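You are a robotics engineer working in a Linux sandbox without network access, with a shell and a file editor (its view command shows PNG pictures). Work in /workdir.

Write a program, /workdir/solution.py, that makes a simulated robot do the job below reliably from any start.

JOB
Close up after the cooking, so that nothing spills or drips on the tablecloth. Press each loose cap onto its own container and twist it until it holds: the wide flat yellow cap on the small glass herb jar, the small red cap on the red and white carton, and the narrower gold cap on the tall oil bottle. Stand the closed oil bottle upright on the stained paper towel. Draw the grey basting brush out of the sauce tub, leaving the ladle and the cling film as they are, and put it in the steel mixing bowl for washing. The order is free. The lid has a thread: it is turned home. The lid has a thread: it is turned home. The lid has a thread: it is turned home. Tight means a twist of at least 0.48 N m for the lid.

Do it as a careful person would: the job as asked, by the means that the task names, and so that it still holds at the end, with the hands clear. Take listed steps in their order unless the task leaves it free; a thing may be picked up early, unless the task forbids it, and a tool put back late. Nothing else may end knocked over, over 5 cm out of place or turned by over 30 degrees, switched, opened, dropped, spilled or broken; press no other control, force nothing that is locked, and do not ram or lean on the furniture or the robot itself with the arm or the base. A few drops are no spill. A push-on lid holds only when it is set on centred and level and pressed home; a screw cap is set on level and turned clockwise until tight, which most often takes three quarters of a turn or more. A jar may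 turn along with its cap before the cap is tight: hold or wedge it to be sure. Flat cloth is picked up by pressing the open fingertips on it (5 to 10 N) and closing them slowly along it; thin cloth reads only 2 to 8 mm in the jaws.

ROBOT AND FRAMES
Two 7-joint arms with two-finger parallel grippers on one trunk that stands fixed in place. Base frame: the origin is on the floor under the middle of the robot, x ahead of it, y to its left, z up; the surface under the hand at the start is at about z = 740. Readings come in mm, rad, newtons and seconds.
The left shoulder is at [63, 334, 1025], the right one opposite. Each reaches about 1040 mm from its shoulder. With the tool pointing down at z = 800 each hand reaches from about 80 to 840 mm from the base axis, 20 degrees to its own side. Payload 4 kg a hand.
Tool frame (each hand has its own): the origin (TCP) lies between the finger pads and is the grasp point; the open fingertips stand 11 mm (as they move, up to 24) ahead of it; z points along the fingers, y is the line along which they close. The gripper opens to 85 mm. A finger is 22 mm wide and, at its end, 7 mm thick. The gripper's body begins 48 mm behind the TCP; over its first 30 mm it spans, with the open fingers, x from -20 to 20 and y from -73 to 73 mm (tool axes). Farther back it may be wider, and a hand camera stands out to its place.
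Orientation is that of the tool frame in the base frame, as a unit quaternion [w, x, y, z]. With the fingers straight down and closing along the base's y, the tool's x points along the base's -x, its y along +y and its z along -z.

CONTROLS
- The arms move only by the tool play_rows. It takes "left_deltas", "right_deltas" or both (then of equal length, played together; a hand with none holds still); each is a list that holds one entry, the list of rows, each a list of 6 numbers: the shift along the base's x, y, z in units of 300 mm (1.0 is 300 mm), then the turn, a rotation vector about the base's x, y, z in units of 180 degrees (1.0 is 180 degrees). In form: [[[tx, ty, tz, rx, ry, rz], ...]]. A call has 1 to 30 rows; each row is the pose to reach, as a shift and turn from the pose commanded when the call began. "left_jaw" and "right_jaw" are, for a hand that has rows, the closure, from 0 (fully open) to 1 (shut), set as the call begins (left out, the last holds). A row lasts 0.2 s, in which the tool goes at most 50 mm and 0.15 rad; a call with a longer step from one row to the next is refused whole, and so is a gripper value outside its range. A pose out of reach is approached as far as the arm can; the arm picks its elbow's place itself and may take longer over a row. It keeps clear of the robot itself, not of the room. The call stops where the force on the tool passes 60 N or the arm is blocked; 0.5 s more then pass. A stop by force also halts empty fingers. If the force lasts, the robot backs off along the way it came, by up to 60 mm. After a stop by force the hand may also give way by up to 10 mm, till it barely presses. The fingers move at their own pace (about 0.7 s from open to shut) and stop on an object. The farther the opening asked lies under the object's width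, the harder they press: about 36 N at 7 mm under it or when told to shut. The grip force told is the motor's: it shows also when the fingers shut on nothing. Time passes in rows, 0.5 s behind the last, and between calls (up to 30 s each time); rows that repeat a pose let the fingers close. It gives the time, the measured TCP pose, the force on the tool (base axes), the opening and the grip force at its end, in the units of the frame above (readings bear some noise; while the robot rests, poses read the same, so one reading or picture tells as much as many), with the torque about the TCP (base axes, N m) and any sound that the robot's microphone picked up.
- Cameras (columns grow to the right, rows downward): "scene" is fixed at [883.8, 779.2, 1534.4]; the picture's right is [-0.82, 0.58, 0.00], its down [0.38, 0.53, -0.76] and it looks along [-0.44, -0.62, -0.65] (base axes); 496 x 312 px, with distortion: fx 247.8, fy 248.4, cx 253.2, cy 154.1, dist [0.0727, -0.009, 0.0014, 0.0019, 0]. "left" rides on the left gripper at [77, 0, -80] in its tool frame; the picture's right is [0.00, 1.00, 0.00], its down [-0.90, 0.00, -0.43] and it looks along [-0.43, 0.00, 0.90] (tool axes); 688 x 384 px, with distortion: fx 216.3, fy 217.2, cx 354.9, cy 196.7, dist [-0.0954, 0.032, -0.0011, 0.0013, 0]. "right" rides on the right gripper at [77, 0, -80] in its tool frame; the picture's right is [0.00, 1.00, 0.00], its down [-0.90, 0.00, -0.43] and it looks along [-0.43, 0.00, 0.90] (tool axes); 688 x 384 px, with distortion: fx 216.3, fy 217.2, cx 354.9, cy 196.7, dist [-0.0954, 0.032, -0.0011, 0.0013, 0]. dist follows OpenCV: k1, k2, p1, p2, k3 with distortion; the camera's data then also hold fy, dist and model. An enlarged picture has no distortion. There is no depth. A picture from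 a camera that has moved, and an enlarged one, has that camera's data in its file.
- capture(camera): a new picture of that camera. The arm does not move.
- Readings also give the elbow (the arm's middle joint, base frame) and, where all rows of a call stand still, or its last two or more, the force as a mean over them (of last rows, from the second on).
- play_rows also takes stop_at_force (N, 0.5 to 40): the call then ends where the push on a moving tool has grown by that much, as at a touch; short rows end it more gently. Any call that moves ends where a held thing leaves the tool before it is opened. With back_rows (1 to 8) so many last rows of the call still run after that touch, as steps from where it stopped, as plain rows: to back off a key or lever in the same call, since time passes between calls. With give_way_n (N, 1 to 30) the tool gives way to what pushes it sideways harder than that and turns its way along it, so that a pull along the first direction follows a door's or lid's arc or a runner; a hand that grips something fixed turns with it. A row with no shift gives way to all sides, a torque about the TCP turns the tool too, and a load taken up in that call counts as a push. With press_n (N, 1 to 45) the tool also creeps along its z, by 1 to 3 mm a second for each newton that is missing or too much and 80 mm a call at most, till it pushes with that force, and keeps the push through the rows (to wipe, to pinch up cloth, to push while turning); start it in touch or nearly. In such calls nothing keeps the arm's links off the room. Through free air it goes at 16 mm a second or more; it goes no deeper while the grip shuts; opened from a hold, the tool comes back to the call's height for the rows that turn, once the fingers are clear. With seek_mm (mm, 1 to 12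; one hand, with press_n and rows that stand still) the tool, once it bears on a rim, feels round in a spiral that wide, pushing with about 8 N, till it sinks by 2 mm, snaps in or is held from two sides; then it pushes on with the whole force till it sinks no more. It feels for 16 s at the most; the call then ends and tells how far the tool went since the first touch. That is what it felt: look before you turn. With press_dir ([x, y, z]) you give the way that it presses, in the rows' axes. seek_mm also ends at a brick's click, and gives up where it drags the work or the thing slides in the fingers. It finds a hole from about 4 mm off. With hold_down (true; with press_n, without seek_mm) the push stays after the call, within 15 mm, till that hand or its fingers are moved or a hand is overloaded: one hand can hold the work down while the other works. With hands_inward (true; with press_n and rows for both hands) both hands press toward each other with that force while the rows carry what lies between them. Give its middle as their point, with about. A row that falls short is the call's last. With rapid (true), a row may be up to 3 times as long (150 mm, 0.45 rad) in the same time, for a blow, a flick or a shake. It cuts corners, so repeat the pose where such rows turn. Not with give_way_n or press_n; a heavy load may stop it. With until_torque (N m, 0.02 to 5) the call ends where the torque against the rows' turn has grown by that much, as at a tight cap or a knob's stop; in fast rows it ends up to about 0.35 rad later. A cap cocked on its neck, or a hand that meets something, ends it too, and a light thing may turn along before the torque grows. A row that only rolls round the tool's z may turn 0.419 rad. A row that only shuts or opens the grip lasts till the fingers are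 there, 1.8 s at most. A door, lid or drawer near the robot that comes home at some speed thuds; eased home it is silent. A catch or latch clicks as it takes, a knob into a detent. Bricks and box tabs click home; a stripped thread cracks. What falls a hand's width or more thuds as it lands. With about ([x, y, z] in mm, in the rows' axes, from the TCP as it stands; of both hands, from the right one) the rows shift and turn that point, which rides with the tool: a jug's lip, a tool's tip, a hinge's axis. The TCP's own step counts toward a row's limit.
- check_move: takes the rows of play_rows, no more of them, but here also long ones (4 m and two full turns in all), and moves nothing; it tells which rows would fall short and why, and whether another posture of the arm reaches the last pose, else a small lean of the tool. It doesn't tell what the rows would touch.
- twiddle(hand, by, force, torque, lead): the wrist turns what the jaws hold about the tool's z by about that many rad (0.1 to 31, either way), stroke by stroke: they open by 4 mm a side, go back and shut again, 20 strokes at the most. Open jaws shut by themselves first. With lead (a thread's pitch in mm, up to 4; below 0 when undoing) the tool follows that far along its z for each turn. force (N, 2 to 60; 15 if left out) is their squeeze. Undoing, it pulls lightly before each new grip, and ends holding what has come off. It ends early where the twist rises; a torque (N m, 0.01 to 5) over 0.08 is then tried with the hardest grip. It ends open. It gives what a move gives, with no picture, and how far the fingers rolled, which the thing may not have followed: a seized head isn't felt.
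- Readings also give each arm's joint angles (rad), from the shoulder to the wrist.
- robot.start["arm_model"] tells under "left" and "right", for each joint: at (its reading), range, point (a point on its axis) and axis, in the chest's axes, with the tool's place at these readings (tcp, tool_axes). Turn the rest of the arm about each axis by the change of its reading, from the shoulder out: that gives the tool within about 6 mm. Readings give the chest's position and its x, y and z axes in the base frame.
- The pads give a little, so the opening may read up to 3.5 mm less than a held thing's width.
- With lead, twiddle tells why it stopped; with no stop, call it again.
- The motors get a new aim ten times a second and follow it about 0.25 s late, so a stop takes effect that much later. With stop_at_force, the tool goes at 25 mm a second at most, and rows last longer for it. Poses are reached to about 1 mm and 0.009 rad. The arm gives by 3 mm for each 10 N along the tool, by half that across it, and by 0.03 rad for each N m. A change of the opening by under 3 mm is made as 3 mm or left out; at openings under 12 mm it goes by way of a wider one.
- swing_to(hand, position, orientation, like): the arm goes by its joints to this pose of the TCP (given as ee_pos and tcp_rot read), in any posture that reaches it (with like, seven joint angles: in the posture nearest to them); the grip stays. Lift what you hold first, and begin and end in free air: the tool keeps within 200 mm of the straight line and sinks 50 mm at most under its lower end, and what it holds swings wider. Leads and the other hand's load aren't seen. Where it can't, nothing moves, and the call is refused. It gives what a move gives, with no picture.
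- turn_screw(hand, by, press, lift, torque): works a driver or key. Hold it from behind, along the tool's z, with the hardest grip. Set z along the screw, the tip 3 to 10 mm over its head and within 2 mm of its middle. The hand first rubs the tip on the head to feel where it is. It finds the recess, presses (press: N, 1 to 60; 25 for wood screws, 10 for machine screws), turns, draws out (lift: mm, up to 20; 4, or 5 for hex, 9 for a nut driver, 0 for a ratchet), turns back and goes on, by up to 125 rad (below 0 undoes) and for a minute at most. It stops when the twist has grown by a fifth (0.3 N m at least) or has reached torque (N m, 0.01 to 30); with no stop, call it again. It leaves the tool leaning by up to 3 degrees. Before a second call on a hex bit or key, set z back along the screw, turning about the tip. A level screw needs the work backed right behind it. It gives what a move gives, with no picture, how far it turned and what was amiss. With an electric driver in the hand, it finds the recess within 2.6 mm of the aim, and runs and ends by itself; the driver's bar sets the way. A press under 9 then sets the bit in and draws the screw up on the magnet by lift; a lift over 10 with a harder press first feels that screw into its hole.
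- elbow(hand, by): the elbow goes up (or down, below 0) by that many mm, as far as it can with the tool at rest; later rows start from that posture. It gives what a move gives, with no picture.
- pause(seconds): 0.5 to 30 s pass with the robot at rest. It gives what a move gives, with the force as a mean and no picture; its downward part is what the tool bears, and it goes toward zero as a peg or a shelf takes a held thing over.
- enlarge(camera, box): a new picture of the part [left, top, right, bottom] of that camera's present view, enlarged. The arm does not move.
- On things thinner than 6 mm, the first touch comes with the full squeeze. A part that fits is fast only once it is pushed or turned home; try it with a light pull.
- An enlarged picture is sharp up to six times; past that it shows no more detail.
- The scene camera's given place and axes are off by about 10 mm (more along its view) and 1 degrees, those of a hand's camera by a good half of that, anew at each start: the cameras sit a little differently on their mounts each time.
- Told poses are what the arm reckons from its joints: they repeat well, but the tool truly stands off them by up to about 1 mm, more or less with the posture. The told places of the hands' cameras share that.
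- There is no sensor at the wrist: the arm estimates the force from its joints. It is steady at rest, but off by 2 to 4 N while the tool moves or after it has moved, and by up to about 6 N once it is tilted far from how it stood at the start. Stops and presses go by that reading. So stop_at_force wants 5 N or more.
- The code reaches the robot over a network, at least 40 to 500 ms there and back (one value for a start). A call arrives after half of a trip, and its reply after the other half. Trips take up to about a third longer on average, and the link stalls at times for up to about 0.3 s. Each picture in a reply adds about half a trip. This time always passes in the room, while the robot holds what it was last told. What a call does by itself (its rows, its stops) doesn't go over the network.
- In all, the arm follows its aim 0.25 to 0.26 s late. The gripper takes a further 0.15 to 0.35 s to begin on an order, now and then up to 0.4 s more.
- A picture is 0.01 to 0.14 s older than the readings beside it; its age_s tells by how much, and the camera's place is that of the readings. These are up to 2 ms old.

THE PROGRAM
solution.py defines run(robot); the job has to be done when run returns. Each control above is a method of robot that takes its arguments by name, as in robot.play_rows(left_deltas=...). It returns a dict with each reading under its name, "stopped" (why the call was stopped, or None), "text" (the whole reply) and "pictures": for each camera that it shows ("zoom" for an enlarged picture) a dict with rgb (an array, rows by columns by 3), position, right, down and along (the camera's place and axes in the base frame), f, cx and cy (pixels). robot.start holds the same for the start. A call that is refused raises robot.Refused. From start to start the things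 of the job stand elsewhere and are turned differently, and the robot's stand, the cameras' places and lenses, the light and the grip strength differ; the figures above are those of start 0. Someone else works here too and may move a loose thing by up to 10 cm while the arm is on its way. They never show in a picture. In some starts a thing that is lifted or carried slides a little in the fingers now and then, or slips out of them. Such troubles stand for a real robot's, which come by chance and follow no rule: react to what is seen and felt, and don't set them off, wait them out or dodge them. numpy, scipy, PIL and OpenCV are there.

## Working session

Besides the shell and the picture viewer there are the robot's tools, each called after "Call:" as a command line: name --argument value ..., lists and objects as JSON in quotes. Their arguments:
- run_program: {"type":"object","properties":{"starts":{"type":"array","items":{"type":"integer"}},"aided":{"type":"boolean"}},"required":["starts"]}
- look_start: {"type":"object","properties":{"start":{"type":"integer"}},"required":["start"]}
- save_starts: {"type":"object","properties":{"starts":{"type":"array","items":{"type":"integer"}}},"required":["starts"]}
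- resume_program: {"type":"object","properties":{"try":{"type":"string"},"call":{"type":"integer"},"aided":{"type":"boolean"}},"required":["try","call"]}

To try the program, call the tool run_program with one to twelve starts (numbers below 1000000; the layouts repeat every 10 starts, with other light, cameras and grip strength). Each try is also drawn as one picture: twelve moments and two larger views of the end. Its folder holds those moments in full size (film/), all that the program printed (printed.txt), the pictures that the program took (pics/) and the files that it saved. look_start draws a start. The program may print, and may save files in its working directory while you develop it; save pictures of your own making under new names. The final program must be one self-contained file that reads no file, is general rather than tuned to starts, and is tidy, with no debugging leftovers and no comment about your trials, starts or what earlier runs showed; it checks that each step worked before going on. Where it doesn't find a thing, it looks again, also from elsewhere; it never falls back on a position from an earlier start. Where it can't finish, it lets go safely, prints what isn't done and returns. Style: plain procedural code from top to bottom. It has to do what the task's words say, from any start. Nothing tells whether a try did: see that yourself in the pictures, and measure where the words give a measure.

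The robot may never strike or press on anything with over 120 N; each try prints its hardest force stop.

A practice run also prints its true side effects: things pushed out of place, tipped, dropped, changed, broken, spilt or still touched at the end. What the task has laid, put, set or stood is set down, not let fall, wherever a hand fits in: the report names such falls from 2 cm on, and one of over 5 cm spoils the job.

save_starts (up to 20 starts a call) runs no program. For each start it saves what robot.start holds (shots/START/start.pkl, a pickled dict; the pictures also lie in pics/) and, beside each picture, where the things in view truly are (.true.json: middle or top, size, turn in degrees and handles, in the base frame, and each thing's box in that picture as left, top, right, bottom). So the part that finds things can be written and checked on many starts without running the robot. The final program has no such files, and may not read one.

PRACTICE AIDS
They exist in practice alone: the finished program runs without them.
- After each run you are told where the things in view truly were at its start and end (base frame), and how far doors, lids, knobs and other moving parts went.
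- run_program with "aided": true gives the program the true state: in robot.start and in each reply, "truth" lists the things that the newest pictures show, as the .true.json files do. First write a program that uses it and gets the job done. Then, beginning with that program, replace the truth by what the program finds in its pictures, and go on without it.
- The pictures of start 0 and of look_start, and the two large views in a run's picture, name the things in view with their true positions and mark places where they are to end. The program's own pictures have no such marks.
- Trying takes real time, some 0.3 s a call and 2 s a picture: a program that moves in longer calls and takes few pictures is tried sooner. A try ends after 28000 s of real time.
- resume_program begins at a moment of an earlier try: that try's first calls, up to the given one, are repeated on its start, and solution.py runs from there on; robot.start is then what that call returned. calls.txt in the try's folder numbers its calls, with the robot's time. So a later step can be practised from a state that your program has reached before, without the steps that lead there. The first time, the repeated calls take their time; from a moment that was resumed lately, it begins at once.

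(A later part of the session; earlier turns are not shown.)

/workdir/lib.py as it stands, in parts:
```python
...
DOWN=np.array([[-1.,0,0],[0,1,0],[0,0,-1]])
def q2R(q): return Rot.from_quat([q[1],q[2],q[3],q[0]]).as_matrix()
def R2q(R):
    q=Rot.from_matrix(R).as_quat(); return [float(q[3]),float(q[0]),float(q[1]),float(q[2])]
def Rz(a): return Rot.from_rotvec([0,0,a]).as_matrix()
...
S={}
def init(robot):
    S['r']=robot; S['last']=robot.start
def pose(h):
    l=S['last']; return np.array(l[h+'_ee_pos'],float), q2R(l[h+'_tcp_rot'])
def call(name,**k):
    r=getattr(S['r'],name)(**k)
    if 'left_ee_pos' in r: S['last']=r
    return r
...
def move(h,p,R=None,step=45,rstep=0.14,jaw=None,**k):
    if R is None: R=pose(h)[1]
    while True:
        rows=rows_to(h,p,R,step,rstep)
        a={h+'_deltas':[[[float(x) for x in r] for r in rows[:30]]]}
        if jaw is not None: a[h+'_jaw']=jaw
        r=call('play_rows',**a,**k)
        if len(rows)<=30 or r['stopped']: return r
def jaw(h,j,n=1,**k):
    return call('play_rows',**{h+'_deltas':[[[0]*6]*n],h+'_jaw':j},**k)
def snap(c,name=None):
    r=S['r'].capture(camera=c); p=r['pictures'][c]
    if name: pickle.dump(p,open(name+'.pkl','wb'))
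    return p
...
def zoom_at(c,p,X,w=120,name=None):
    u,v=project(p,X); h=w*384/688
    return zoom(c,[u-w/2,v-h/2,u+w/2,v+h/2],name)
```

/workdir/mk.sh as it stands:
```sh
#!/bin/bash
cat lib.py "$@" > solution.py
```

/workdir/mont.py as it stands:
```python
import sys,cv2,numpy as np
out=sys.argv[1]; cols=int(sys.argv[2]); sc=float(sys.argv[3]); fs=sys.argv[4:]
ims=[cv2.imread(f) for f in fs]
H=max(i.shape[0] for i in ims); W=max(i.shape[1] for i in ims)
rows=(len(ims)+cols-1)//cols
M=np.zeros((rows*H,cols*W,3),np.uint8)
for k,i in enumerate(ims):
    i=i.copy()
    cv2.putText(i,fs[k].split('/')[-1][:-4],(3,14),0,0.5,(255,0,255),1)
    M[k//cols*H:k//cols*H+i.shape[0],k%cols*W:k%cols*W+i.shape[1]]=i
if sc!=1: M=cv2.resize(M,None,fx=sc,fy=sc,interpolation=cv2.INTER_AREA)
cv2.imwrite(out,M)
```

View /workdir/v/a.png

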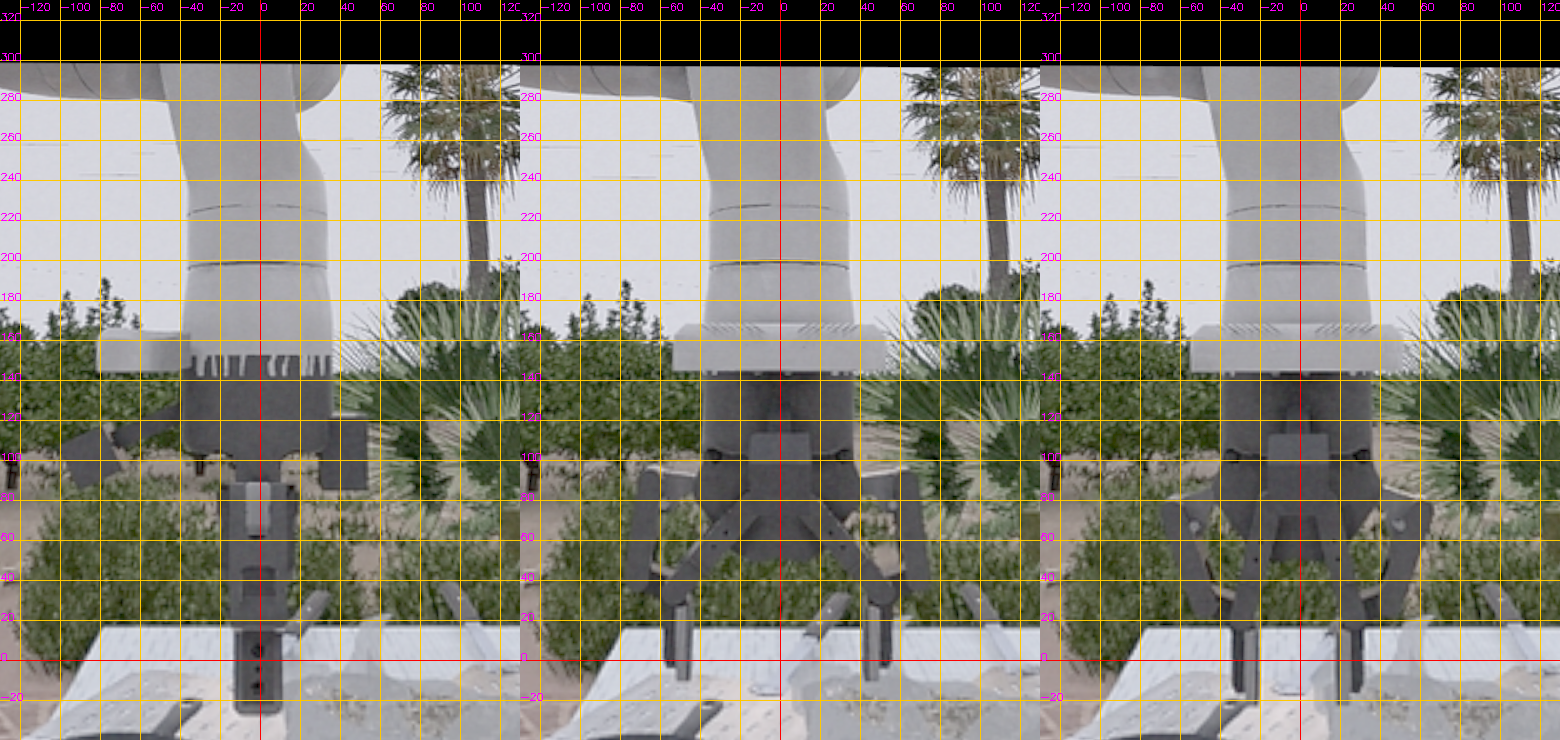

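View /workdir/runs/003_start0/film.png

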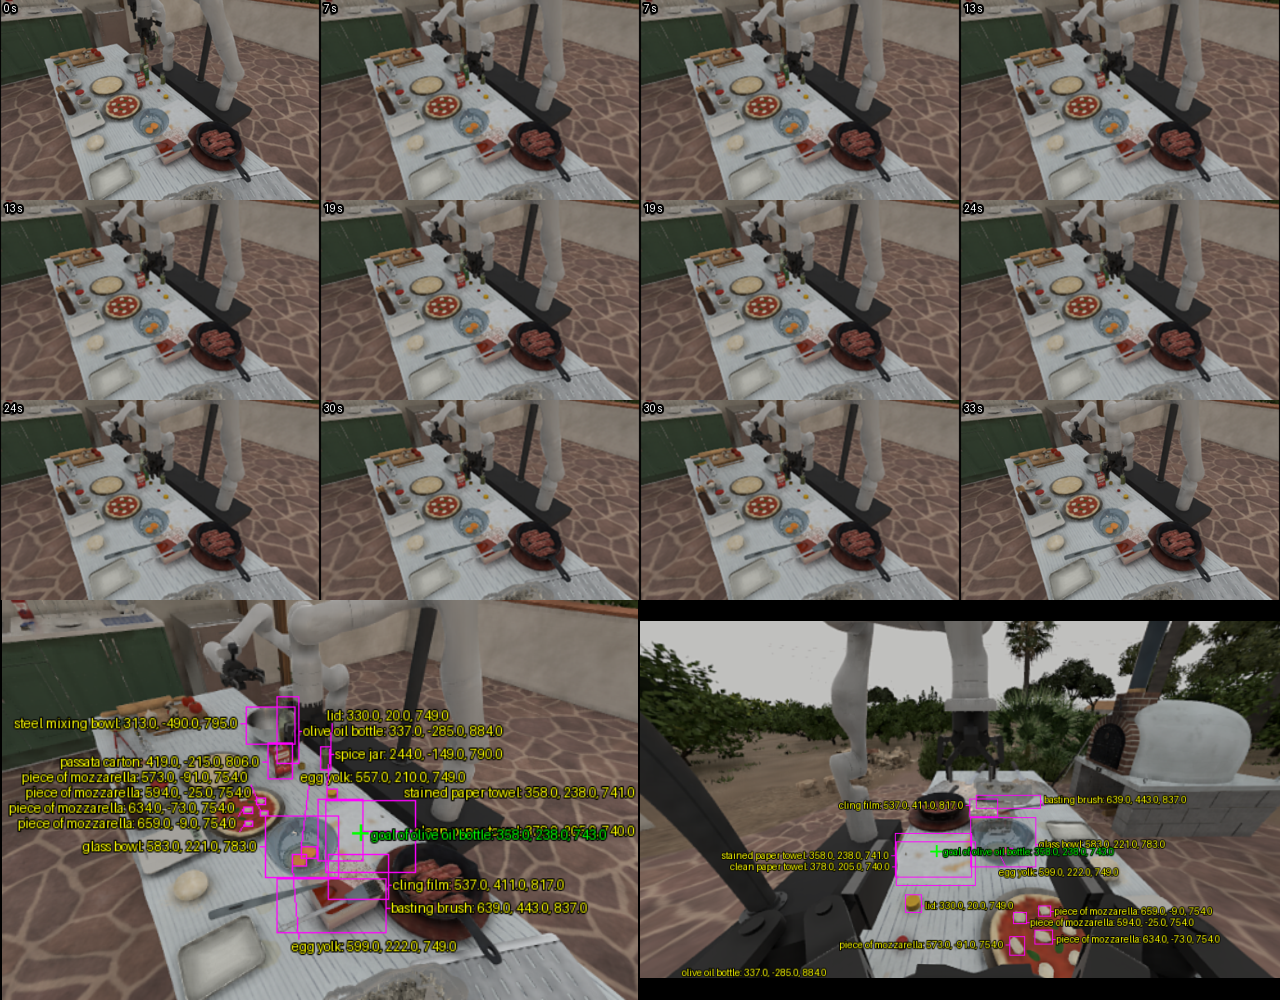

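```bash
cd /workdir; cat >> lib.py <<'E'
def side(az,tilt,camup=True):
    z=np.array([np.cos(az)*np.cos(tilt),np.sin(az)*np.cos(tilt),-np.sin(tilt)])
    y=np.array([-np.sin(az),np.cos(az),0.]); x=np.cross(y,z)
    if (x[2]>0)!=camup: x,y=-x,-y
    return np.stack([x,y,z],1)
def tip(w):
    s=0.643-(85-w)/2/57.15
    return 11+57.15*(np.sqrt(1-s*s)-0.766)
def clo(w): return float(np.clip(1-w/85.,0,1))
def show(r,h,tag=''):
    p=r[h+'_ee_pos']; R=q2R(r[h+'_tcp_rot'])
    print(tag,h[0],'t',r['time_s'],p,'yaw %.2f'%np.arctan2(-R[1,0],-R[0,0]),'F',r[h+'_wrist_force'],'T',r[h+'_torque'],'w',r[h+'_width'],'g',r[h+'_grip_force'],'q7',r[h+'_joint angles'][6],'stop:',r['stopped'],extra(r))
def extra(r):
    return [l for l in r['text'].split('\n') if not l.startswith(('left_','right_','time_s','chest','left joints','right joints'))]
E
cat > e3.py <<'E'
def run(robot):
    init(robot)
    J=np.array([244,-149.]); Y=[330,20]
    move('left',[400,250,1100],DOWN)
    move('right',[337,-200,1200],DOWN,jaw=clo(60))
    R=Rz(np.pi/2)@DOWN
    move('right',[330,20,1100],R)
    move('right',[330,20,800],R)
    r=move('right',[330,20,740+3+tip(39)],R,step=15); show(r,'right','down')
    r=jaw('right',1.0); show(r,'right','grip')
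    r=move('right',[330,20,1000],R); show(r,'right','lift')
    r=move('right',[244,-149,1000],R); show(r,'right','over')
    H=side(-np.pi/2,0.12)
    r=call('swing_to',hand='left',position=[244,60,950],orientation=R2q(H)); print(r['text'])
    r=move('left',[244,-40,785],H); print(r['text'])
    r=move('left',[244,-140,785],H,step=25); show(r,'left')
    r=jaw('left',clo(35)); show(r,'left','grip')
    r=move('right',[244,-149,840+3+tip(39)+15],R); show(r,'right','over')
    p=snap('left'); zoom_at('left',p,[244,-149,840],250)
    r=move('right',[244,-149,840+3+tip(39)-20],R,step=2,stop_at_force=6); show(r,'right','touch')
    p=snap('left'); zoom_at('left',p,[244,-149,840],250)
    p=snap('right'); zoom_at('right',p,[244,-149,840],250)
    print([t for t in r['truth'] if t['name']=='lid'])
E
./mk.sh e3.py
```

```text
(no output)
```

Call:
run_program --starts '[0]' --aided true

```text
start 0: the program crashed; ended at 17 s after 9 calls; force stops 0; side effects: none; picture: runs/004_start0/film.png
truly, at the start (base frame, mm): spice jar middle [244.0, -149.0, 790.0], turned -22.0 degrees; passata carton middle [419.0, -215.0, 806.0], turned 0.0 degrees; olive oil bottle middle [337.0, -285.0, 884.0], turned -173.0 degrees; stained paper towel middle [358.0, 238.0, 741.0], its own corners [[233.0, 123.0, 740.0], [483.0, 125.0, 741.0], [482.0, 353.0, 740.0], [230.0, 351.0, 740.0]], 100% lying open; basting brush middle [639.0, 443.0, 837.0], turned -11.0 degrees; steel mixing bowl middle [313.0, -490.0, 795.0], turned 4.0 degrees; lid middle [330.0, 20.0, 749.0], turned 0.0 degrees; piece of mozzarella middle [594.0, -25.0, 754.0], turned 167.0 degrees; piece of mozzarella middle [573.0, -91.0, 754.0], turned 114.0 degrees
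truly, at the end (base frame, mm): spice jar middle [244.0, -149.0, 790.0], turned -22.0 degrees; passata carton middle [419.0, -215.0, 806.0], turned 0.0 degrees; olive oil bottle middle [337.0, -285.0, 884.0], turned -173.0 degrees; stained paper towel middle [358.0, 238.0, 741.0], its own corners [[233.0, 123.0, 740.0], [483.0, 125.0, 741.0], [482.0, 353.0, 740.0], [230.0, 351.0, 740.0]], 100% lying open; basting brush middle [639.0, 443.0, 837.0], turned -11.0 degrees; steel mixing bowl middle [313.0, -490.0, 795.0], turned 4.0 degrees; lid middle [330.0, -200.0, 750.0], turned 0.0 degrees; lid middle [330.0, -80.0, 745.0], turned 0.0 degrees; lid middle [330.0, 20.0, 749.0], turned 0.0 degrees; cling film middle [537.0, 411.0, 817.0], turned -7.0 degrees; clean paper towel middle [378.0, 205.0, 740.0], its own corners [[264.0, 90.0, 740.0], [492.0, 90.0, 740.0], [492.0, 320.0, 740.0], [264.0, 320.0, 740.0]], 100% lying open; glass bowl middle [583.0, 221.0, 783.0], turned 0.0 degrees; egg yolk middle [557.0, 210.0, 749.0]; sauce ladle middle [693.0, 380.0, 814.0], turned -3.0 degrees; sauce tub middle [571.0, 407.0, 785.0], turned -7.0 degrees; bacon rasher middle [330.0, 457.0, 764.0]
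down r t 12.8 [329.9, 2.4, 1101.3] yaw 1.50 F [-0.4, 0.1, 1.5] T [-0.01, -0.18, 0.08] w 60.5 g 0.1 q7 3.079 stop: None ['right hand out of reach, approached as far as the arm can: row 1 (row 1: joint 1, 7 at its end (1 is at the shoulder); short by 15.0 mm and 0.0 rad)']
grip r t 14.6 [329.9, 2.4, 1101.3] yaw 1.50 F [-0.3, 0.1, 1.4] T [0.0, -0.18, 0.08] w 0.0 g 26.5 q7 3.079 stop: None []
lift r t 15.4 [329.8, 2.4, 1101.3] yaw 1.50 F [-0.3, 0.1, 1.4] T [-0.01, -0.18, 0.08] w 0.0 g 26.9 q7 3.079 stop: None ['right hand out of reach, approached as far as the arm can: row 1 (row 1: joint 1, 7 at its end (1 is at the shoulder); short by 34.0 mm and 0.035 rad)']
over r t 17.2 [243.9, -149.6, 1000.3] yaw 1.57 F [-0.4, -0.7, 0.3] T [0.25, -0.02, -0.07] w 0.0 g 26.7 q7 2.916 stop: None []
Traceback (most recent call last):
  File "solution.py", line 77, in run
    r=call('swing_to',hand='left',position=[244,60,950],orientation=R2q(H)); print(r['text'])
  File "solution.py", line 16, in call
    r=getattr(S['r'],name)(**k)
Refused: it found no way there; nothing moved
```

```bash
cd /workdir; cat >> lib.py <<'E'
def rotm(a,t):
    K=np.array([[0,-a[2],a[1]],[a[2],0,-a[0]],[-a[1],a[0],0]])
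    return np.eye(3)+np.sin(t)[...,None,None]*K+(1-np.cos(t))[...,None,None]*(K@K)
ARM={}
def load_arms(start):
    c=np.array(start['chest position'],float)
    for h in ('left','right'):
        m=start['arm_model'][h]; ax=np.array(m['axis']); ax/=np.linalg.norm(ax,axis=1)[:,None]
        ARM[h]=dict(at=np.array(m['at']),lim=np.array(m['range']),pt=np.array(m['point'])+c,ax=ax,tcp=np.array(m['tcp'])+c,R=np.array(m['tool_axes']).T)
def fk(h,q):
    m=ARM[h]; q=np.atleast_2d(q); n=len(q)
    R=np.tile(np.eye(3),(n,1,1)); t=np.zeros((n,3)); P=[];A=[]
    for i in range(7):
        p=R@m['pt'][i]+t; P.append(p); A.append(R@m['ax'][i])
        R=R@rotm(m['ax'][i],q[:,i]-m['at'][i]); t=p-R@m['pt'][i]
    return R@m['tcp']+t,R@m['R'],np.stack(P,1),np.stack(A,1)
def ik(h,p,R,q0,it=40):
    q=np.atleast_2d(np.array(q0,float)); lim=ARM[h]['lim']
    for _ in range(it):
        P,Rt,pts,ax=fk(h,q)
        e=np.concatenate([(p-P)/300,Rot.from_matrix(R@Rt.transpose(0,2,1)).as_rotvec()],1)
        J=np.concatenate([np.cross(ax,P[:,None]-pts)/300,ax],2).transpose(0,2,1)
        d=(J.transpose(0,2,1)@np.linalg.solve(J@J.transpose(0,2,1)+1e-3*np.eye(6),e[...,None]))[...,0]
        d*=np.minimum(1,0.4/(np.abs(d).max(1,keepdims=True)+1e-9))
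        q=np.clip(q+d,lim[:,0]+.03,lim[:,1]-.03)
    return q,np.linalg.norm(e,axis=1)
def joints(h): return np.array(S['last'][h+'_joint angles'])
def natural(h,p,R):
    sh=ARM[h]['pt'][1]; w=np.array(p)-310*R[:,2]; az=np.arctan2(w[1]-sh[1],w[0]-sh[0]); sg=ARM[h]['ax'][0][2]
    seeds=[[sg*az,0.5,0,1.4,a,b,c] for a in (-1.5,0,1.5) for b in (-1,1) for c in (-2,0,2)]
    q,e=ik(h,np.array(p,float),R,seeds)
    lim=ARM[h]['lim']; mid=lim.mean(1); half=(lim[:,1]-lim[:,0])/2
    c=(((q-mid)/half)**4).sum(1)+q[:,2]**2*0.3+e*100
    return q[np.argmin(c)]
def swing(h,p,R,q=None):
    if q is None: q=natural(h,p,R)
    r=call('swing_to',hand=h,position=[float(x) for x in p],orientation=R2q(R),like=[float(x) for x in q])
    print('swing',h,np.round(q,2),'->',r[h+'_joint angles'],r['time_s'],extra(r))
    return r
E
cat > t.py <<'E'
from lib import *
np.set_printoptions(precision=2,suppress=True,linewidth=150)
for s in range(10):
    st=pickle.load(open(f'shots/{s}/start.pkl','rb')); print(st['left_joint angles'],st['right_joint angles'],st['arm_model']['left']['axis'][0],st['arm_model']['right']['axis'][0],st['arm_model']['left']['point'][0])
st=pickle.load(open('shots/0/start.pkl','rb')); load_arms(st)
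for h in ('left','right'):
    P,R,pts,ax=fk(h,np.zeros(7)); print(h,P,R[0],pts[0],ax[0],sep='\n')
print(natural('right',[330,20,800],DOWN),natural('right',[330,20,800],Rz(np.pi/2)@DOWN),natural('left',[244,-140,785],side(-np.pi/2,.12)))
E
python3 t.py
```

```text
[0.613, 0.531, -0.143, 0.744, 0.075, 1.869, 2.429] [1.827, -0.433, 1.051, 1.374, 0.405, 1.963, 2.485] [0.0, 0.0, -1.0] [0.0, 0.0, 1.0] [60.0, 330.0, -128.4]
[0.646, 0.244, -0.098, 1.278, 0.024, 1.62, 2.402] [1.473, -0.358, 0.937, 1.443, 0.304, 1.899, 2.676] [0.0, 0.0, -1.0] [0.0, 0.0, 1.0] [60.0, 330.0, -128.4]
[0.497, 0.136, -0.143, 1.283, 0.019, 1.723, 2.501] [-0.216, 0.23, -0.757, 1.365, 0.159, 1.609, 2.618] [0.0, 0.0, -1.0] [0.0, 0.0, 1.0] [60.0, 330.0, -128.4]
[0.333, 0.59, -0.775, 0.885, 0.408, 1.792, 2.218] [-0.08, -0.007, 0.19, 1.353, 0.003, 1.798, -2.869] [0.0, 0.0, -1.0] [0.0, 0.0, 1.0] [60.0, 330.0, -128.4]
[0.476, 0.122, -0.14, 1.182, 0.017, 1.84, 2.532] [-0.848, 0.503, -1.742, 1.489, 0.501, 1.724, 2.307] [0.0, 0.0, -1.0] [0.0, 0.0, 1.0] [60.0, 330.0, -128.4]
[0.515, 0.166, -0.166, 1.379, 0.026, 1.597, 2.464] [2.053, -0.298, 1.438, 1.447, 0.302, 1.728, 2.571] [0.0, 0.0, -1.0] [0.0, 0.0, 1.0] [60.0, 330.0, -128.4]
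[0.667, 0.202, -0.023, 1.33, 0.005, 1.607, 2.452] [1.501, -0.155, 0.873, 1.414, 0.124, 1.827, 2.539] [0.0, 0.0, -1.0] [0.0, 0.0, 1.0] [60.0, 330.0, -128.4]
[0.553, 0.208, -0.168, 1.33, 0.035, 1.607, 2.424] [2.023, -0.567, 1.344, 1.478, 0.565, 1.77, 2.548] [0.0, 0.0, -1.0] [0.0, 0.0, 1.0] [60.0, 330.0, -128.4]
[0.124, 0.321, -0.532, 1.22, 0.161, 1.642, 2.52] [-0.464, 0.248, -1.052, 1.3, 0.216, 1.712, 2.599] [0.0, 0.0, -1.0] [0.0, 0.0, 1.0] [60.0, 330.0, -128.4]
[0.464, 0.665, -0.197, 0.62, 0.126, 1.864, 2.559] [2.059, -0.572, 1.361, 1.464, 0.572, 1.772, 2.532] [0.0, 0.0, -1.0] [0.0, 0.0, 1.0] [60.0, 330.0, -128.4]
left
[[  59.96  328.71 2069.49]]
[[-1. -0. -0.]
 [ 0. -1.  0.]
 [-0.  0.  1.]]
[[  60.1   330.    896.5 ]
 [  60.11  335.38 1024.9 ]
 [  60.09  341.77 1235.25]
 [  60.1   335.38 1445.66]
 [  60.06  329.04 1654.04]
 [  59.98  328.83 1759.99]
 [  59.94  328.68 1927.49]]
[[ 0.  0. -1.]
 [-0.  1.  0.]
 [-0. -0.  1.]
 [ 0.  1.  0.]
 [-0. -0.  1.]
 [ 0.  1. -0.]
 [-0.  0.  1.]]
right
[[  60.15 -328.57 2069.61]]
[[-1.  0.  0.]
 [-0. -1. -0.]
 [ 0. -0.  1.]]
[[  60.1  -330.    896.5 ]
 [  60.14 -335.39 1024.9 ]
 [  60.09 -341.74 1235.27]
 [  60.1  -335.33 1445.68]
 [  60.05 -329.03 1654.11]
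 [  60.05 -328.79 1760.11]
 [  60.11 -328.61 1927.61]]
[[ 0.  0.  1.]
 [ 0.  1.  0.]
 [ 0. -0. -1.]
 [-0.  1. -0.]
 [ 0.  0. -1.]
 [-0.  1.  0.]
 [-0.  0. -1.]]
[ 0.67  0.68 -0.36  1.84  0.36  0.68  1.9 ] [ 1.16  0.66  0.37  1.86 -0.36  0.68 -2.15] [ 0.18  1.6  -0.56  2.28  0.96 -1.21  0.9 ]
```

```bash
cd /workdir; cat > e3.py <<'E'
def run(robot):
    init(robot); load_arms(robot.start)
    move('left',[400,250,1100],DOWN)
    move('right',[337,-312,1200],DOWN,jaw=clo(60))
    R=Rz(np.pi/2)@DOWN
    swing('right',[400,-100,1150],R)
    move('right',[330,20,1000],R)
    move('right',[330,20,800],R)
    r=move('right',[330,20,740+3+tip(39)],R,step=15); show(r,'right','down'); print(r['right_joint angles'])
    r=jaw('right',1.0); show(r,'right','grip')
    r=move('right',[330,20,1000],R); show(r,'right','lift')
    r=move('right',[244,-149,1000],R); show(r,'right','over'); print(r['right_joint angles'])
    H=side(-np.pi/2,0.12)
    swing('left',[244,60,950],H,ik('left',np.array([244,60,950.]),H,natural('left',[244,-140,785],H))[0][0])
    r=move('left',[244,-40,785],H); print(r['left_joint angles'],r['left_elbow'],extra(r))
    r=move('left',[244,-140,785],H,step=25); show(r,'left'); print(r['left_joint angles'],r['left_elbow'])
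    r=jaw('left',clo(35)); show(r,'left','grip')
    r=move('right',[244,-149,840+3+tip(39)+15],R); show(r,'right','over')
    p=snap('left'); zoom_at('left',p,[244,-149,840],250)
    r=move('right',[244,-149,840+3+tip(39)-20],R,step=2,stop_at_force=6); show(r,'right','touch')
    p=snap('left'); zoom_at('left',p,[244,-149,840],250)
    p=snap('right'); zoom_at('right',p,[244,-149,840],250)
    print([t for t in r['truth'] if t['name']=='lid'])
E
./mk.sh e3.py
```

```text
(no output)
```

Call:
run_program --starts '[0]' --aided true

```text
start 0: the program crashed; ended at 27 s after 10 calls; force stops 0; side effects: herb jar/cap is still touched; picture: runs/005_start0/film.png
truly, at the start (base frame, mm): spice jar middle [244.0, -149.0, 790.0], turned -22.0 degrees; passata carton middle [419.0, -215.0, 806.0], turned 0.0 degrees; olive oil bottle middle [337.0, -285.0, 884.0], turned -173.0 degrees; stained paper towel middle [358.0, 238.0, 741.0], its own corners [[233.0, 123.0, 740.0], [483.0, 125.0, 741.0], [482.0, 353.0, 740.0], [230.0, 351.0, 740.0]], 100% lying open; basting brush middle [639.0, 443.0, 837.0], turned -11.0 degrees; steel mixing bowl middle [313.0, -490.0, 795.0], turned 4.0 degrees; lid middle [330.0, 20.0, 749.0], turned 0.0 degrees; piece of mozzarella middle [594.0, -25.0, 754.0], turned 167.0 degrees; piece of mozzarella middle [573.0, -91.0, 754.0], turned 114.0 degrees
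truly, at the end (base frame, mm): spice jar middle [244.0, -149.0, 790.0], turned -22.0 degrees; passata carton middle [419.0, -215.0, 806.0], turned 0.0 degrees; olive oil bottle middle [337.0, -285.0, 884.0], turned -173.0 degrees; stained paper towel middle [358.0, 238.0, 741.0], its own corners [[233.0, 123.0, 740.0], [483.0, 125.0, 741.0], [482.0, 353.0, 740.0], [230.0, 351.0, 740.0]], 100% lying open; basting brush middle [639.0, 443.0, 837.0], turned -11.0 degrees; steel mixing bowl middle [313.0, -490.0, 795.0], turned 4.0 degrees; lid middle [244.0, -149.0, 983.0], turned 0.0 degrees; lid middle [330.0, -200.0, 750.0], turned 0.0 degrees; lid middle [330.0, -80.0, 745.0], turned 0.0 degrees; cling film middle [537.0, 411.0, 817.0], turned -7.0 degrees; clean paper towel middle [378.0, 205.0, 740.0], its own corners [[264.0, 90.0, 740.0], [492.0, 90.0, 740.0], [492.0, 320.0, 740.0], [264.0, 320.0, 740.0]], 100% lying open; glass bowl middle [583.0, 221.0, 783.0], turned 0.0 degrees; egg yolk middle [557.0, 210.0, 749.0]; sauce ladle middle [693.0, 380.0, 814.0], turned -3.0 degrees; sauce tub middle [571.0, 407.0, 785.0], turned -7.0 degrees; bacon rasher middle [330.0, 457.0, 764.0]
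swing right [ 0.75  0.23  0.22  1.26 -0.05  1.65 -2.11] -> [0.782, 0.23, 0.262, 1.265, -0.059, 1.653, -2.098] 17.3 []
down r t 21.7 [329.1, 19.5, 766.5] yaw 1.57 F [-0.2, 0.3, 1.3] T [-0.02, -0.03, 0.02] w 60.5 g 0.1 q7 -2.374 stop: None []
[0.97, 0.71, 0.087, 1.881, -0.113, 0.55, -2.374]
grip r t 23.6 [329.5, 19.6, 765.8] yaw 1.57 F [1.2, 1.0, 0.5] T [0.05, 0.12, -0.04] w 39.2 g 35.1 q7 -2.379 stop: None []
lift r t 25.5 [329.9, 20.4, 1000.5] yaw 1.57 F [-1.6, 0.4, 0.4] T [0.07, -0.22, 0.0] w 39.2 g 35.3 q7 -2.435 stop: None []
over r t 27.2 [244.2, -149.7, 999.6] yaw 1.57 F [0.5, 1.1, 1.6] T [-0.1, 0.19, -0.07] w 39.2 g 35.8 q7 -2.356 stop: None []
[0.929, -0.066, 0.147, 2.084, 0.014, 1.122, -2.356]
Traceback (most recent call last):
  File "solution.py", line 116, in run
    swing('left',[244,60,950],H,ik('left',np.array([244,60,950.]),H,natural('left',[244,-140,785],H))[0][0])
    ~~~~~^^^^^^^^^^^^^^^^^^^^^^^^^^^^^^^^^^^^^^^^^^^^^^^^^^^^^^^^^^^^^^^^^^^^^^^^^^^^^^^^^^^^^^^^^^^^^^^^^^^
  File "solution.py", line 100, in swing
    r=call('swing_to',hand=h,position=[float(x) for x in p],orientation=R2q(R),like=[float(x) for x in q])
  File "solution.py", line 16, in call
    r=getattr(S['r'],name)(**k)
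Refused: it found no way there; nothing moved
```

```bash
cd /workdir; cat > e3.py <<'E'
def run(robot):
    init(robot); load_arms(robot.start)
    R=Rz(np.pi/2)@DOWN
    H=side(-np.pi/2,0.12)
    r=move('right',[244,-149,1100],R)
    swing('left',[420,0,900],side(-np.pi/2,0.6))
    r=move('left',[330,-20,820],H); print(r['left_joint angles'],r['left_elbow'],extra(r))
    r=move('left',[244,-40,785],H); print(r['left_joint angles'],r['left_elbow'],extra(r))
    r=move('left',[244,-140,785],H,step=25); show(r,'left'); print(r['left_joint angles'],r['left_elbow'])
    r=jaw('left',clo(35)); show(r,'left','grip')
    r=move('right',[244,-149,840+3+tip(39)+15],R); show(r,'right','over')
    p=snap('left'); zoom_at('left',p,[244,-149,840],250)
    r=move('right',[244,-149,840+3+tip(39)-20],R,step=2,stop_at_force=6); show(r,'right','touch')
    p=snap('left'); zoom_at('left',p,[244,-149,840],250)
    p=snap('right'); zoom_at('right',p,[244,-149,840],250)
    print([t for t in r['truth'] if t['name']=='lid'])
E
./mk.sh e3.py; cat runs/005_start0/calls.txt
```

```text
1 2.0 s play_rows
2 3.3 s play_rows
3 17.3 s swing_to
4 18.9 s play_rows
5 20.5 s play_rows
6 21.7 s play_rows
7 23.6 s play_rows
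8 25.5 s play_rows
9 27.2 s play_rows
```

Call:
resume_program --try "005_start0" --call 9 --aided true

```text
start 0: the program ran to its end; ended at 52 s after 14 calls; force stops 0; side effects: herb jar is still touched; herb jar/cap is still touched; picture: runs/006_start0/film.png
truly, at the start (base frame, mm): spice jar middle [244.0, -149.0, 790.0], turned -22.0 degrees; passata carton middle [419.0, -215.0, 806.0], turned 0.0 degrees; olive oil bottle middle [337.0, -285.0, 884.0], turned -173.0 degrees; stained paper towel middle [358.0, 238.0, 741.0], its own corners [[233.0, 123.0, 740.0], [483.0, 125.0, 741.0], [482.0, 353.0, 740.0], [230.0, 351.0, 740.0]], 100% lying open; basting brush middle [639.0, 443.0, 837.0], turned -11.0 degrees; steel mixing bowl middle [313.0, -490.0, 795.0], turned 4.0 degrees; lid middle [330.0, 20.0, 749.0], turned 0.0 degrees; piece of mozzarella middle [594.0, -25.0, 754.0], turned 167.0 degrees; piece of mozzarella middle [573.0, -91.0, 754.0], turned 114.0 degrees
truly, at the end (base frame, mm): spice jar middle [245.0, -149.0, 790.0], turned -22.0 degrees; passata carton middle [419.0, -215.0, 806.0], turned 0.0 degrees; olive oil bottle middle [337.0, -285.0, 884.0], turned -173.0 degrees; stained paper towel middle [358.0, 238.0, 741.0], its own corners [[233.0, 123.0, 740.0], [483.0, 125.0, 741.0], [482.0, 353.0, 740.0], [230.0, 351.0, 740.0]], 100% lying open; basting brush middle [639.0, 443.0, 837.0], turned -11.0 degrees; steel mixing bowl middle [313.0, -490.0, 795.0], turned 4.0 degrees; lid middle [244.0, -148.0, 849.0], turned 0.0 degrees; lid middle [330.0, -200.0, 750.0], turned 0.0 degrees; lid middle [330.0, -80.0, 745.0], turned 0.0 degrees; piece of mozzarella middle [573.0, -91.0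, 754.0], turned 114.0 degrees; basil leaf middle [604.0, -109.0, 752.0], turned 140.0 degrees; piece of mozzarella middle [594.0, -25.0, 754.0], turned 167.0 degrees; clean paper towel middle [378.0, 205.0, 740.0], its own corners [[264.0, 90.0, 740.0], [492.0, 90.0, 740.0], [492.0, 320.0, 740.0], [264.0, 320.0, 740.0]], 100% lying open; piece of mozzarella middle [620.0, -141.0, 754.0], turned 71.0 degrees; piece of mozzarella middle [634.0, -73.0, 754.0], turned 160.0 degrees; margherita pizza middle [640.0, -75.0, 750.0], turned 40.0 degrees
swing left [ 0.17  0.63 -0.04  2.12  1.66 -0.92 -0.48] -> [0.168, 0.63, -0.047, 2.121, 1.655, -0.92, -0.48] 40.0 []
[0.031, 1.295, -0.14, 2.283, 1.395, -1.37, 0.457] [465.1, 323.0, 1140.1] []
[0.133, 1.564, -0.176, 2.403, 1.262, -1.473, 0.845] [478.1, 279.8, 1029.0] []
 l t 44.5 [244.5, -140.5, 785.3] yaw 1.58 F [-1.3, -2.0, -2.9] T [-0.35, -0.09, 0.31] w 85.1 g 0.1 q7 0.745 stop: None []
[0.339, 1.513, -0.396, 2.276, 0.967, -1.407, 0.745] [458.1, 196.0, 1051.0]
grip l t 46.3 [244.4, -140.2, 785.1] yaw 1.60 F [-1.8, -1.7, -2.6] T [-0.36, -0.17, 0.23] w 42.5 g 34.8 q7 0.742 stop: None []
over r t 47.9 [243.7, -149.2, 880.4] yaw 1.58 F [-0.5, -0.4, 2.2] T [0.07, -0.16, 0.0] w 39.2 g 35.5 q7 -2.311 stop: None []
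touch r t 51.0 [244.6, -148.3, 865.6] yaw 1.58 F [-1.3, -0.4, 1.0] T [0.12, -0.19, 0.01] w 39.2 g 35.6 q7 -2.272 stop: stopped in row 10 (right hand): the force on the tool changed by as much as was asked; the commanded pose now lies on the row's line, as far along as the tool got ["stopped in row 10 (right hand): the force on the tool changed by as much as was asked; the commanded pose now lies on the row's line, as far along as the tool got"]
[{'name': 'lid', 'centre': [244.0, -148.0, 849.0], 'size': [39.0, 39.0, 18.0], 'yaw': 0.0, 'tilt': 0, 'foot_top_z': [840.0, 858.0]}, {'name': 'lid', 'centre': [330.0, -200.0, 750.0], 'size': [33.0, 33.0, 20.0], 'yaw': 0.0, 'tilt': 0, 'foot_top_z': [740.0, 760.0]}, {'name': 'lid', 'centre': [330.0, -80.0, 745.0], 'size': [27.0, 27.0, 11.0], 'yaw': 0.0, 'tilt': 0, 'foot_top_z': [740.0, 751.0]}]
```

```bash
cd /workdir; ls runs/006_start0/pics | grep png; tail -5 runs/006_start0/calls.txt; F=($(ls runs/006_start0/pics/*zoom.png)); python3 mont.py v/a.png 2 1 ${F[1]} ${F[2]}
```

```text
022_left.png
023_zoom.png
025_left.png
026_zoom.png
027_right.png
029_zoom.png
19 51.0 s play_rows
20 51.1 s capture
21 51.2 s enlarge
22 51.4 s capture
23 51.6 s enlarge
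```

View /workdir/v/a.png

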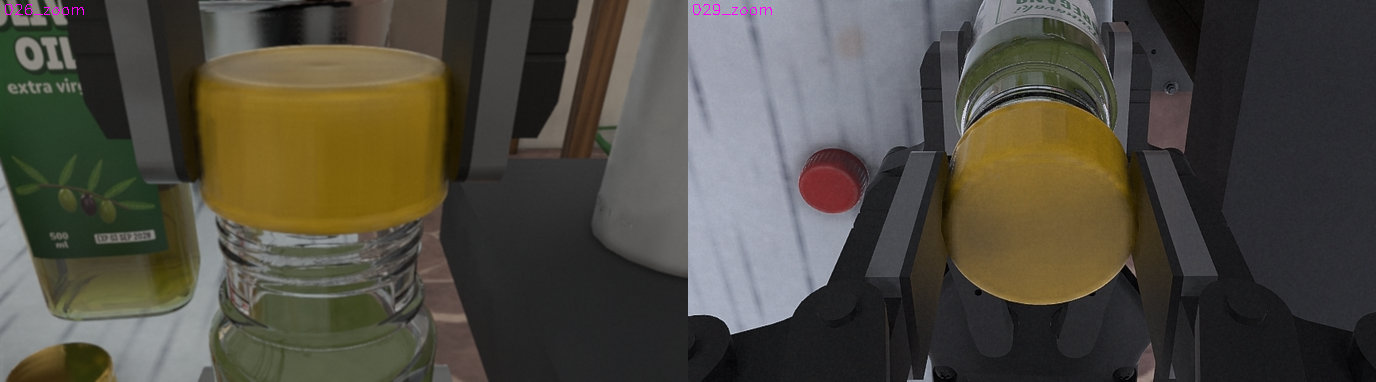

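```bash
cd /workdir; cat >> lib.py <<'E'
def lids(r,zmin=770): return [(t['centre'],t['yaw'],t['tilt'],t['foot_top_z']) for t in r.get('truth',[]) if t['name']=='lid' and t['centre'][2]>zmin]
def turn(h,a,n,**k):
    return call('play_rows',**{h+'_deltas':[[[0,0,0,0,0,-a*(i+1)/n/np.pi] for i in range(n)]]},**k)
def still(h,n,**k):
    return call('play_rows',**{h+'_deltas':[[[0]*6]*n]},**k)
E
cat > e4.py <<'E'
def run(robot):
    init(robot); load_arms(robot.start)
    r=still('right',3,press_n=10,seek_mm=4); show(r,'right','seek'); print(lids(r))
    p=snap('left'); zoom_at('left',p,[244,-149,840],250)
    for k in range(12):
        r=turn('right',0.4,3,press_n=6,until_torque=0.6); show(r,'right','turn'); print(lids(r), r['left_torque'])
        if r['stopped']: break
    p=snap('left'); zoom_at('left',p,[244,-149,840],250)
E
./mk.sh e4.py
```

```text
(no output)
```

Call:
resume_program --try "006_start0" --call 19 --aided true

```text
start 0: the program ran to its end; ended at 76 s after 10 calls; force stops 0; side effects: herb jar is still touched; herb jar/cap is still touched; picture: runs/007_start0/film.png
truly, at the start (base frame, mm): spice jar middle [244.0, -149.0, 790.0], turned -22.0 degrees; passata carton middle [419.0, -215.0, 806.0], turned 0.0 degrees; olive oil bottle middle [337.0, -285.0, 884.0], turned -173.0 degrees; stained paper towel middle [358.0, 238.0, 741.0], its own corners [[233.0, 123.0, 740.0], [483.0, 125.0, 741.0], [482.0, 353.0, 740.0], [230.0, 351.0, 740.0]], 100% lying open; basting brush middle [639.0, 443.0, 837.0], turned -11.0 degrees; steel mixing bowl middle [313.0, -490.0, 795.0], turned 4.0 degrees; lid middle [330.0, 20.0, 749.0], turned 0.0 degrees; piece of mozzarella middle [594.0, -25.0, 754.0], turned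 167.0 degrees; piece of mozzarella middle [573.0, -91.0, 754.0], turned 114.0 degrees
truly, at the end (base frame, mm): spice jar middle [243.0, -150.0, 790.0], turned -16.0 degrees; passata carton middle [419.0, -215.0, 806.0], turned 0.0 degrees; olive oil bottle middle [337.0, -285.0, 884.0], turned -173.0 degrees; stained paper towel middle [358.0, 238.0, 741.0], its own corners [[233.0, 123.0, 740.0], [483.0, 125.0, 741.0], [482.0, 353.0, 740.0], [230.0, 351.0, 740.0]], 100% lying open; basting brush middle [639.0, 443.0, 837.0], turned -11.0 degrees; steel mixing bowl middle [313.0, -490.0, 795.0], turned 4.0 degrees; lid middle [243.0, -150.0, 837.0], turned -104.0 degrees; lid middle [330.0, -200.0, 750.0], turned 0.0 degrees; lid middle [330.0, -80.0, 745.0], turned 0.0 degrees; piece of mozzarella middle [573.0, -91.0, 754.0], turned 114.0 degrees; piece of mozzarella middle [594.0, -25.0, 754.0], turned 167.0 degrees; clean paper towel middle [378.0, 205.0, 740.0], its own corners [[264.0, 90.0, 740.0], [492.0, 90.0, 740.0], [492.0, 320.0, 740.0], [264.0, 320.0, 740.0]], 100% lying open; piece of mozzarella middle [620.0, -141.0, 754.0], turned 71.0 degrees; piece of mozzarella middle [634.0, -73.0, 754.0], turned 160.0 degrees; margherita pizza middle [640.0, -75.0, 750.0], turned 40.0 degrees; pizza pan middle [640.0, -75.0, 747.0], turned 0.0 degrees
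seek r t 68.8 [245.0, -149.7, 854.2] yaw 1.56 F [0.6, 1.4, 8.8] T [0.04, -0.01, -0.01] w 39.2 g 35.7 q7 -2.274 stop: None ['the right tool went since the first touch: [0.2, -0.8, 0.0]']
[([245.0, -149.0, 838.0], -1.0, 0, [828.0, 847.0])]
turn r t 70.4 [244.5, -149.6, 854.0] yaw 1.17 F [1.1, 1.9, 5.8] T [0.16, 0.21, 0.05] w 39.2 g 35.6 q7 -2.616 stop: None []
[([244.0, -149.0, 837.0], -23.0, 0, [828.0, 846.0])] [-0.05, -0.2, 0.39]
turn r t 71.7 [244.2, -149.5, 854.0] yaw 0.77 F [0.1, 2.6, 6.8] T [-0.05, -0.13, -0.09] w 39.2 g 35.5 q7 -2.969 stop: None []
[([244.0, -149.0, 837.0], -46.0, 0, [828.0, 846.0])] [-0.02, -0.17, 0.41]
turn r t 73.0 [243.9, -149.7, 853.7] yaw 0.37 F [1.7, 3.0, 4.4] T [-0.2, 0.13, -0.1] w 39.2 g 36.4 q7 -3.087 stop: None []
[([244.0, -150.0, 837.0], -69.0, 0, [828.0, 846.0])] [-0.14, -0.15, 0.45]
turn r t 74.3 [243.7, -149.7, 853.2] yaw -0.03 F [0.4, 4.5, 3.6] T [0.03, -0.07, 0.03] w 39.2 g 35.9 q7 -3.087 stop: None []
[([244.0, -150.0, 837.0], -92.0, 0, [828.0, 846.0])] [-0.15, -0.12, 0.38]
turn r t 75.5 [243.3, -150.4, 853.5] yaw -0.24 F [-1.3, 0.6, 0.3] T [-0.01, -0.25, 0.03] w 39.2 g 35.5 q7 -3.028 stop: stopped in row 2 (right hand): the arm was blocked (forearm on the robot's body); the commanded pose is now the measured one ['the right forearm leant on something, up to 55 N', 'hardest press of base, trunk or arm so far: 53 N', 'stops so far: 1', "stopped in row 2 (right hand): the arm was blocked (forearm on the robot's body); the commanded pose is now the measured one"]
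[([243.0, -151.0, 837.0], -104.0, 1, [827.0, 846.0])] [-0.2, -0.26, 0.47]
```

```bash
cd /workdir; cat > e4.py <<'E'
def run(robot):
    init(robot); load_arms(robot.start)
    done=0
    for s in range(6):
        jaw('right',clo(50))
        r=turn('right',-1.2 if s==0 else -1.6,5); 
        r=jaw('right',1.0); show(r,'right','regrip')
        for k in range(4):
            r=turn('right',0.4,4,until_torque=0.7); print(r['right_ee_pos'],r['right_wrist_force'],r['right_torque'][2],r['left_torque'][2],r['stopped'],lids(r))
            if r['stopped']: done=1;break
        if done: break
    for k in range(8):
        r=turn('right',0.03,2); print(r['right_ee_pos'],'%.3f'%np.arctan2(-pose('right')[1][1,0],-pose('right')[1][0,0]),r['right_wrist_force'],r['right_torque'][2],r['left_torque'][2],r['stopped'],lids(r),extra(r),[t['yaw'] for t in r['truth'] if 'jar' in t['name']])
    p=snap('left'); zoom_at('left',p,[244,-149,840],250)
E
./mk.sh e4.py; cat runs/007_start0/calls.txt | tail -11
```

```text
19 51.6 s play_rows
20 68.8 s play_rows
21 69.0 s capture
22 69.2 s enlarge
23 70.4 s play_rows
24 71.7 s play_rows
25 73.0 s play_rows
26 74.3 s play_rows
27 75.5 s play_rows
28 75.7 s capture
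29 75.8 s enlarge
```

Call:
resume_program --try "007_start0" --call 22 --aided true

```text
start 0: the program ran to its end; ended at 110 s after 31 calls; force stops 0; side effects: herb jar is still touched; herb jar/cap is still touched; picture: runs/008_start0/film.png
truly, at the start (base frame, mm): spice jar middle [244.0, -149.0, 790.0], turned -22.0 degrees; passata carton middle [419.0, -215.0, 806.0], turned 0.0 degrees; olive oil bottle middle [337.0, -285.0, 884.0], turned -173.0 degrees; stained paper towel middle [358.0, 238.0, 741.0], its own corners [[233.0, 123.0, 740.0], [483.0, 125.0, 741.0], [482.0, 353.0, 740.0], [230.0, 351.0, 740.0]], 100% lying open; basting brush middle [639.0, 443.0, 837.0], turned -11.0 degrees; steel mixing bowl middle [313.0, -490.0, 795.0], turned 4.0 degrees; lid middle [330.0, 20.0, 749.0], turned 0.0 degrees; piece of mozzarella middle [594.0, -25.0, 754.0], turned 167.0 degrees; piece of mozzarella middle [573.0, -91.0, 754.0], turned 114.0 degrees
truly, at the end (base frame, mm): spice jar middle [243.0, -150.0, 790.0], turned -21.0 degrees; passata carton middle [419.0, -215.0, 806.0], turned 0.0 degrees; olive oil bottle middle [337.0, -285.0, 884.0], turned -173.0 degrees; stained paper towel middle [358.0, 238.0, 741.0], its own corners [[233.0, 123.0, 740.0], [483.0, 125.0, 741.0], [482.0, 353.0, 740.0], [230.0, 351.0, 740.0]], 100% lying open; basting brush middle [639.0, 443.0, 837.0], turned -11.0 degrees; steel mixing bowl middle [313.0, -490.0, 795.0], turned 4.0 degrees; lid middle [243.0, -150.0, 835.0], turned 75.0 degrees; lid middle [330.0, -200.0, 750.0], turned 0.0 degrees; lid middle [330.0, -80.0, 745.0], turned 0.0 degrees; piece of mozzarella middle [573.0, -91.0, 754.0], turned 114.0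 degrees; basil leaf middle [604.0, -109.0, 752.0], turned 140.0 degrees; piece of mozzarella middle [594.0, -25.0, 754.0], turned 167.0 degrees; clean paper towel middle [378.0, 205.0, 740.0], its own corners [[264.0, 90.0, 740.0], [492.0, 90.0, 740.0], [492.0, 320.0, 740.0], [264.0, 320.0, 740.0]], 100% lying open; piece of mozzarella middle [620.0, -141.0, 754.0], turned 71.0 degrees; piece of mozzarella middle [634.0, -73.0, 754.0], turned 160.0 degrees; margherita pizza middle [640.0, -75.0, 750.0], turned 40.0 degrees
 0.32 None [([243.0, -150.0, 837.0], -48.0, 0, [828.0, 846.0])]
[243.6, -150.0, 851.5] [1.5, 2.7, 0.5] -0.06 0.36 None [([243.0, -150.0, 837.0], -71.0, 0, [828.0, 846.0])]
[243.5, -150.1, 851.3] [2.6, 2.8, 1.6] -0.02 0.31 None [([243.0, -150.0, 837.0], -93.0, 0, [828.0, 846.0])]
regrip r t 84.8 [243.6, -150.2, 851.6] yaw 2.77 F [1.3, 2.3, 1.4] T [0.1, -0.08, -0.17] w 38.7 g 36.0 q7 -1.925 stop: None []
[243.6, -150.2, 851.4] [2.4, 2.2, 0.2] -0.02 0.35 None [([244.0, -150.0, 836.0], -117.0, 0, [827.0, 845.0])]
[243.5, -150.3, 851.1] [0.9, 2.8, 0.0] 0.08 0.35 None [([243.0, -150.0, 836.0], -140.0, 0, [827.0, 845.0])]
[243.9, -150.4, 851.2] [2.6, 2.7, 1.2] -0.08 0.4 None [([244.0, -150.0, 836.0], -163.0, 0, [827.0, 845.0])]
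[243.6, -150.4, 851.1] [2.1, 3.1, 1.0] 0.02 0.41 None [([244.0, -150.0, 836.0], 174.0, 0, [827.0, 845.0])]
regrip r t 95.6 [243.6, -150.1, 851.7] yaw 2.77 F [0.8, 2.6, 0.9] T [0.09, -0.21, -0.06] w 39.2 g 35.8 q7 -1.911 stop: None []
[244.0, -150.1, 851.5] [1.6, 1.7, 1.3] 0.13 0.31 None [([244.0, -150.0, 835.0], 152.0, 0, [826.0, 844.0])]
[243.8, -150.0, 851.2] [3.4, 3.0, 1.0] -0.05 0.34 None [([244.0, -150.0, 835.0], 128.0, 0, [826.0, 844.0])]
[243.7, -149.8, 851.1] [0.9, 2.8, 1.1] 0.08 0.24 None [([244.0, -150.0, 835.0], 106.0, 0, [826.0, 844.0])]
[243.7, -150.3, 850.8] [2.1, 1.6, 1.4] -0.13 0.51 stopped in row 4 (right hand): the torque grew by the amount asked; the commanded pose is now the measured one [([243.0, -151.0, 835.0], 86.0, 0, [826.0, 844.0])]
[243.3, -150.2, 850.8] 1.215 [-0.1, 1.6, 1.3] 0.1 0.15 None [([243.0, -150.0, 835.0], 85.0, 0, [826.0, 844.0])] [] [-18.0]
[243.1, -149.9, 850.9] 1.203 [-1.1, 0.6, 1.7] 0.47 -0.24 None [([243.0, -150.0, 835.0], 85.0, 0, [826.0, 844.0])] [] [-19.0]
[242.9, -150.0, 850.9] 1.177 [-2.1, 1.7, 2.2] 0.72 -0.58 None [([243.0, -150.0, 835.0], 83.0, 0, [826.0, 844.0])] [] [-19.0]
[242.8, -149.9, 850.8] 1.145 [0.2, 0.0, 2.2] 0.89 -0.61 None [([243.0, -150.0, 835.0], 81.0, 0, [826.0, 844.0])] [] [-19.0]
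[242.8, -149.8, 850.8] 1.114 [1.0, -0.3, 1.8] 0.81 -0.59 None [([243.0, -150.0, 835.0], 80.0, 0, [826.0, 844.0])] [] [-20.0]
[242.9, -149.8, 850.8] 1.087 [-0.1, 0.5, 1.7] 0.95 -0.59 None [([243.0, -150.0, 835.0], 78.0, 0, [825.0, 844.0])] [] [-20.0]
[242.8, -149.7, 850.8] 1.054 [-0.4, -0.9, -0.1] 0.91 -0.62 None [([243.0, -150.0, 835.0], 76.0, 0, [825.0, 844.0])] [] [-20.0]
[243.0, -149.6, 850.8] 1.031 [-0.2, -0.2, 0.0] 0.99 -0.72 None [([243.0, -150.0, 835.0], 75.0, 0, [825.0, 844.0])] [] [-21.0]
```

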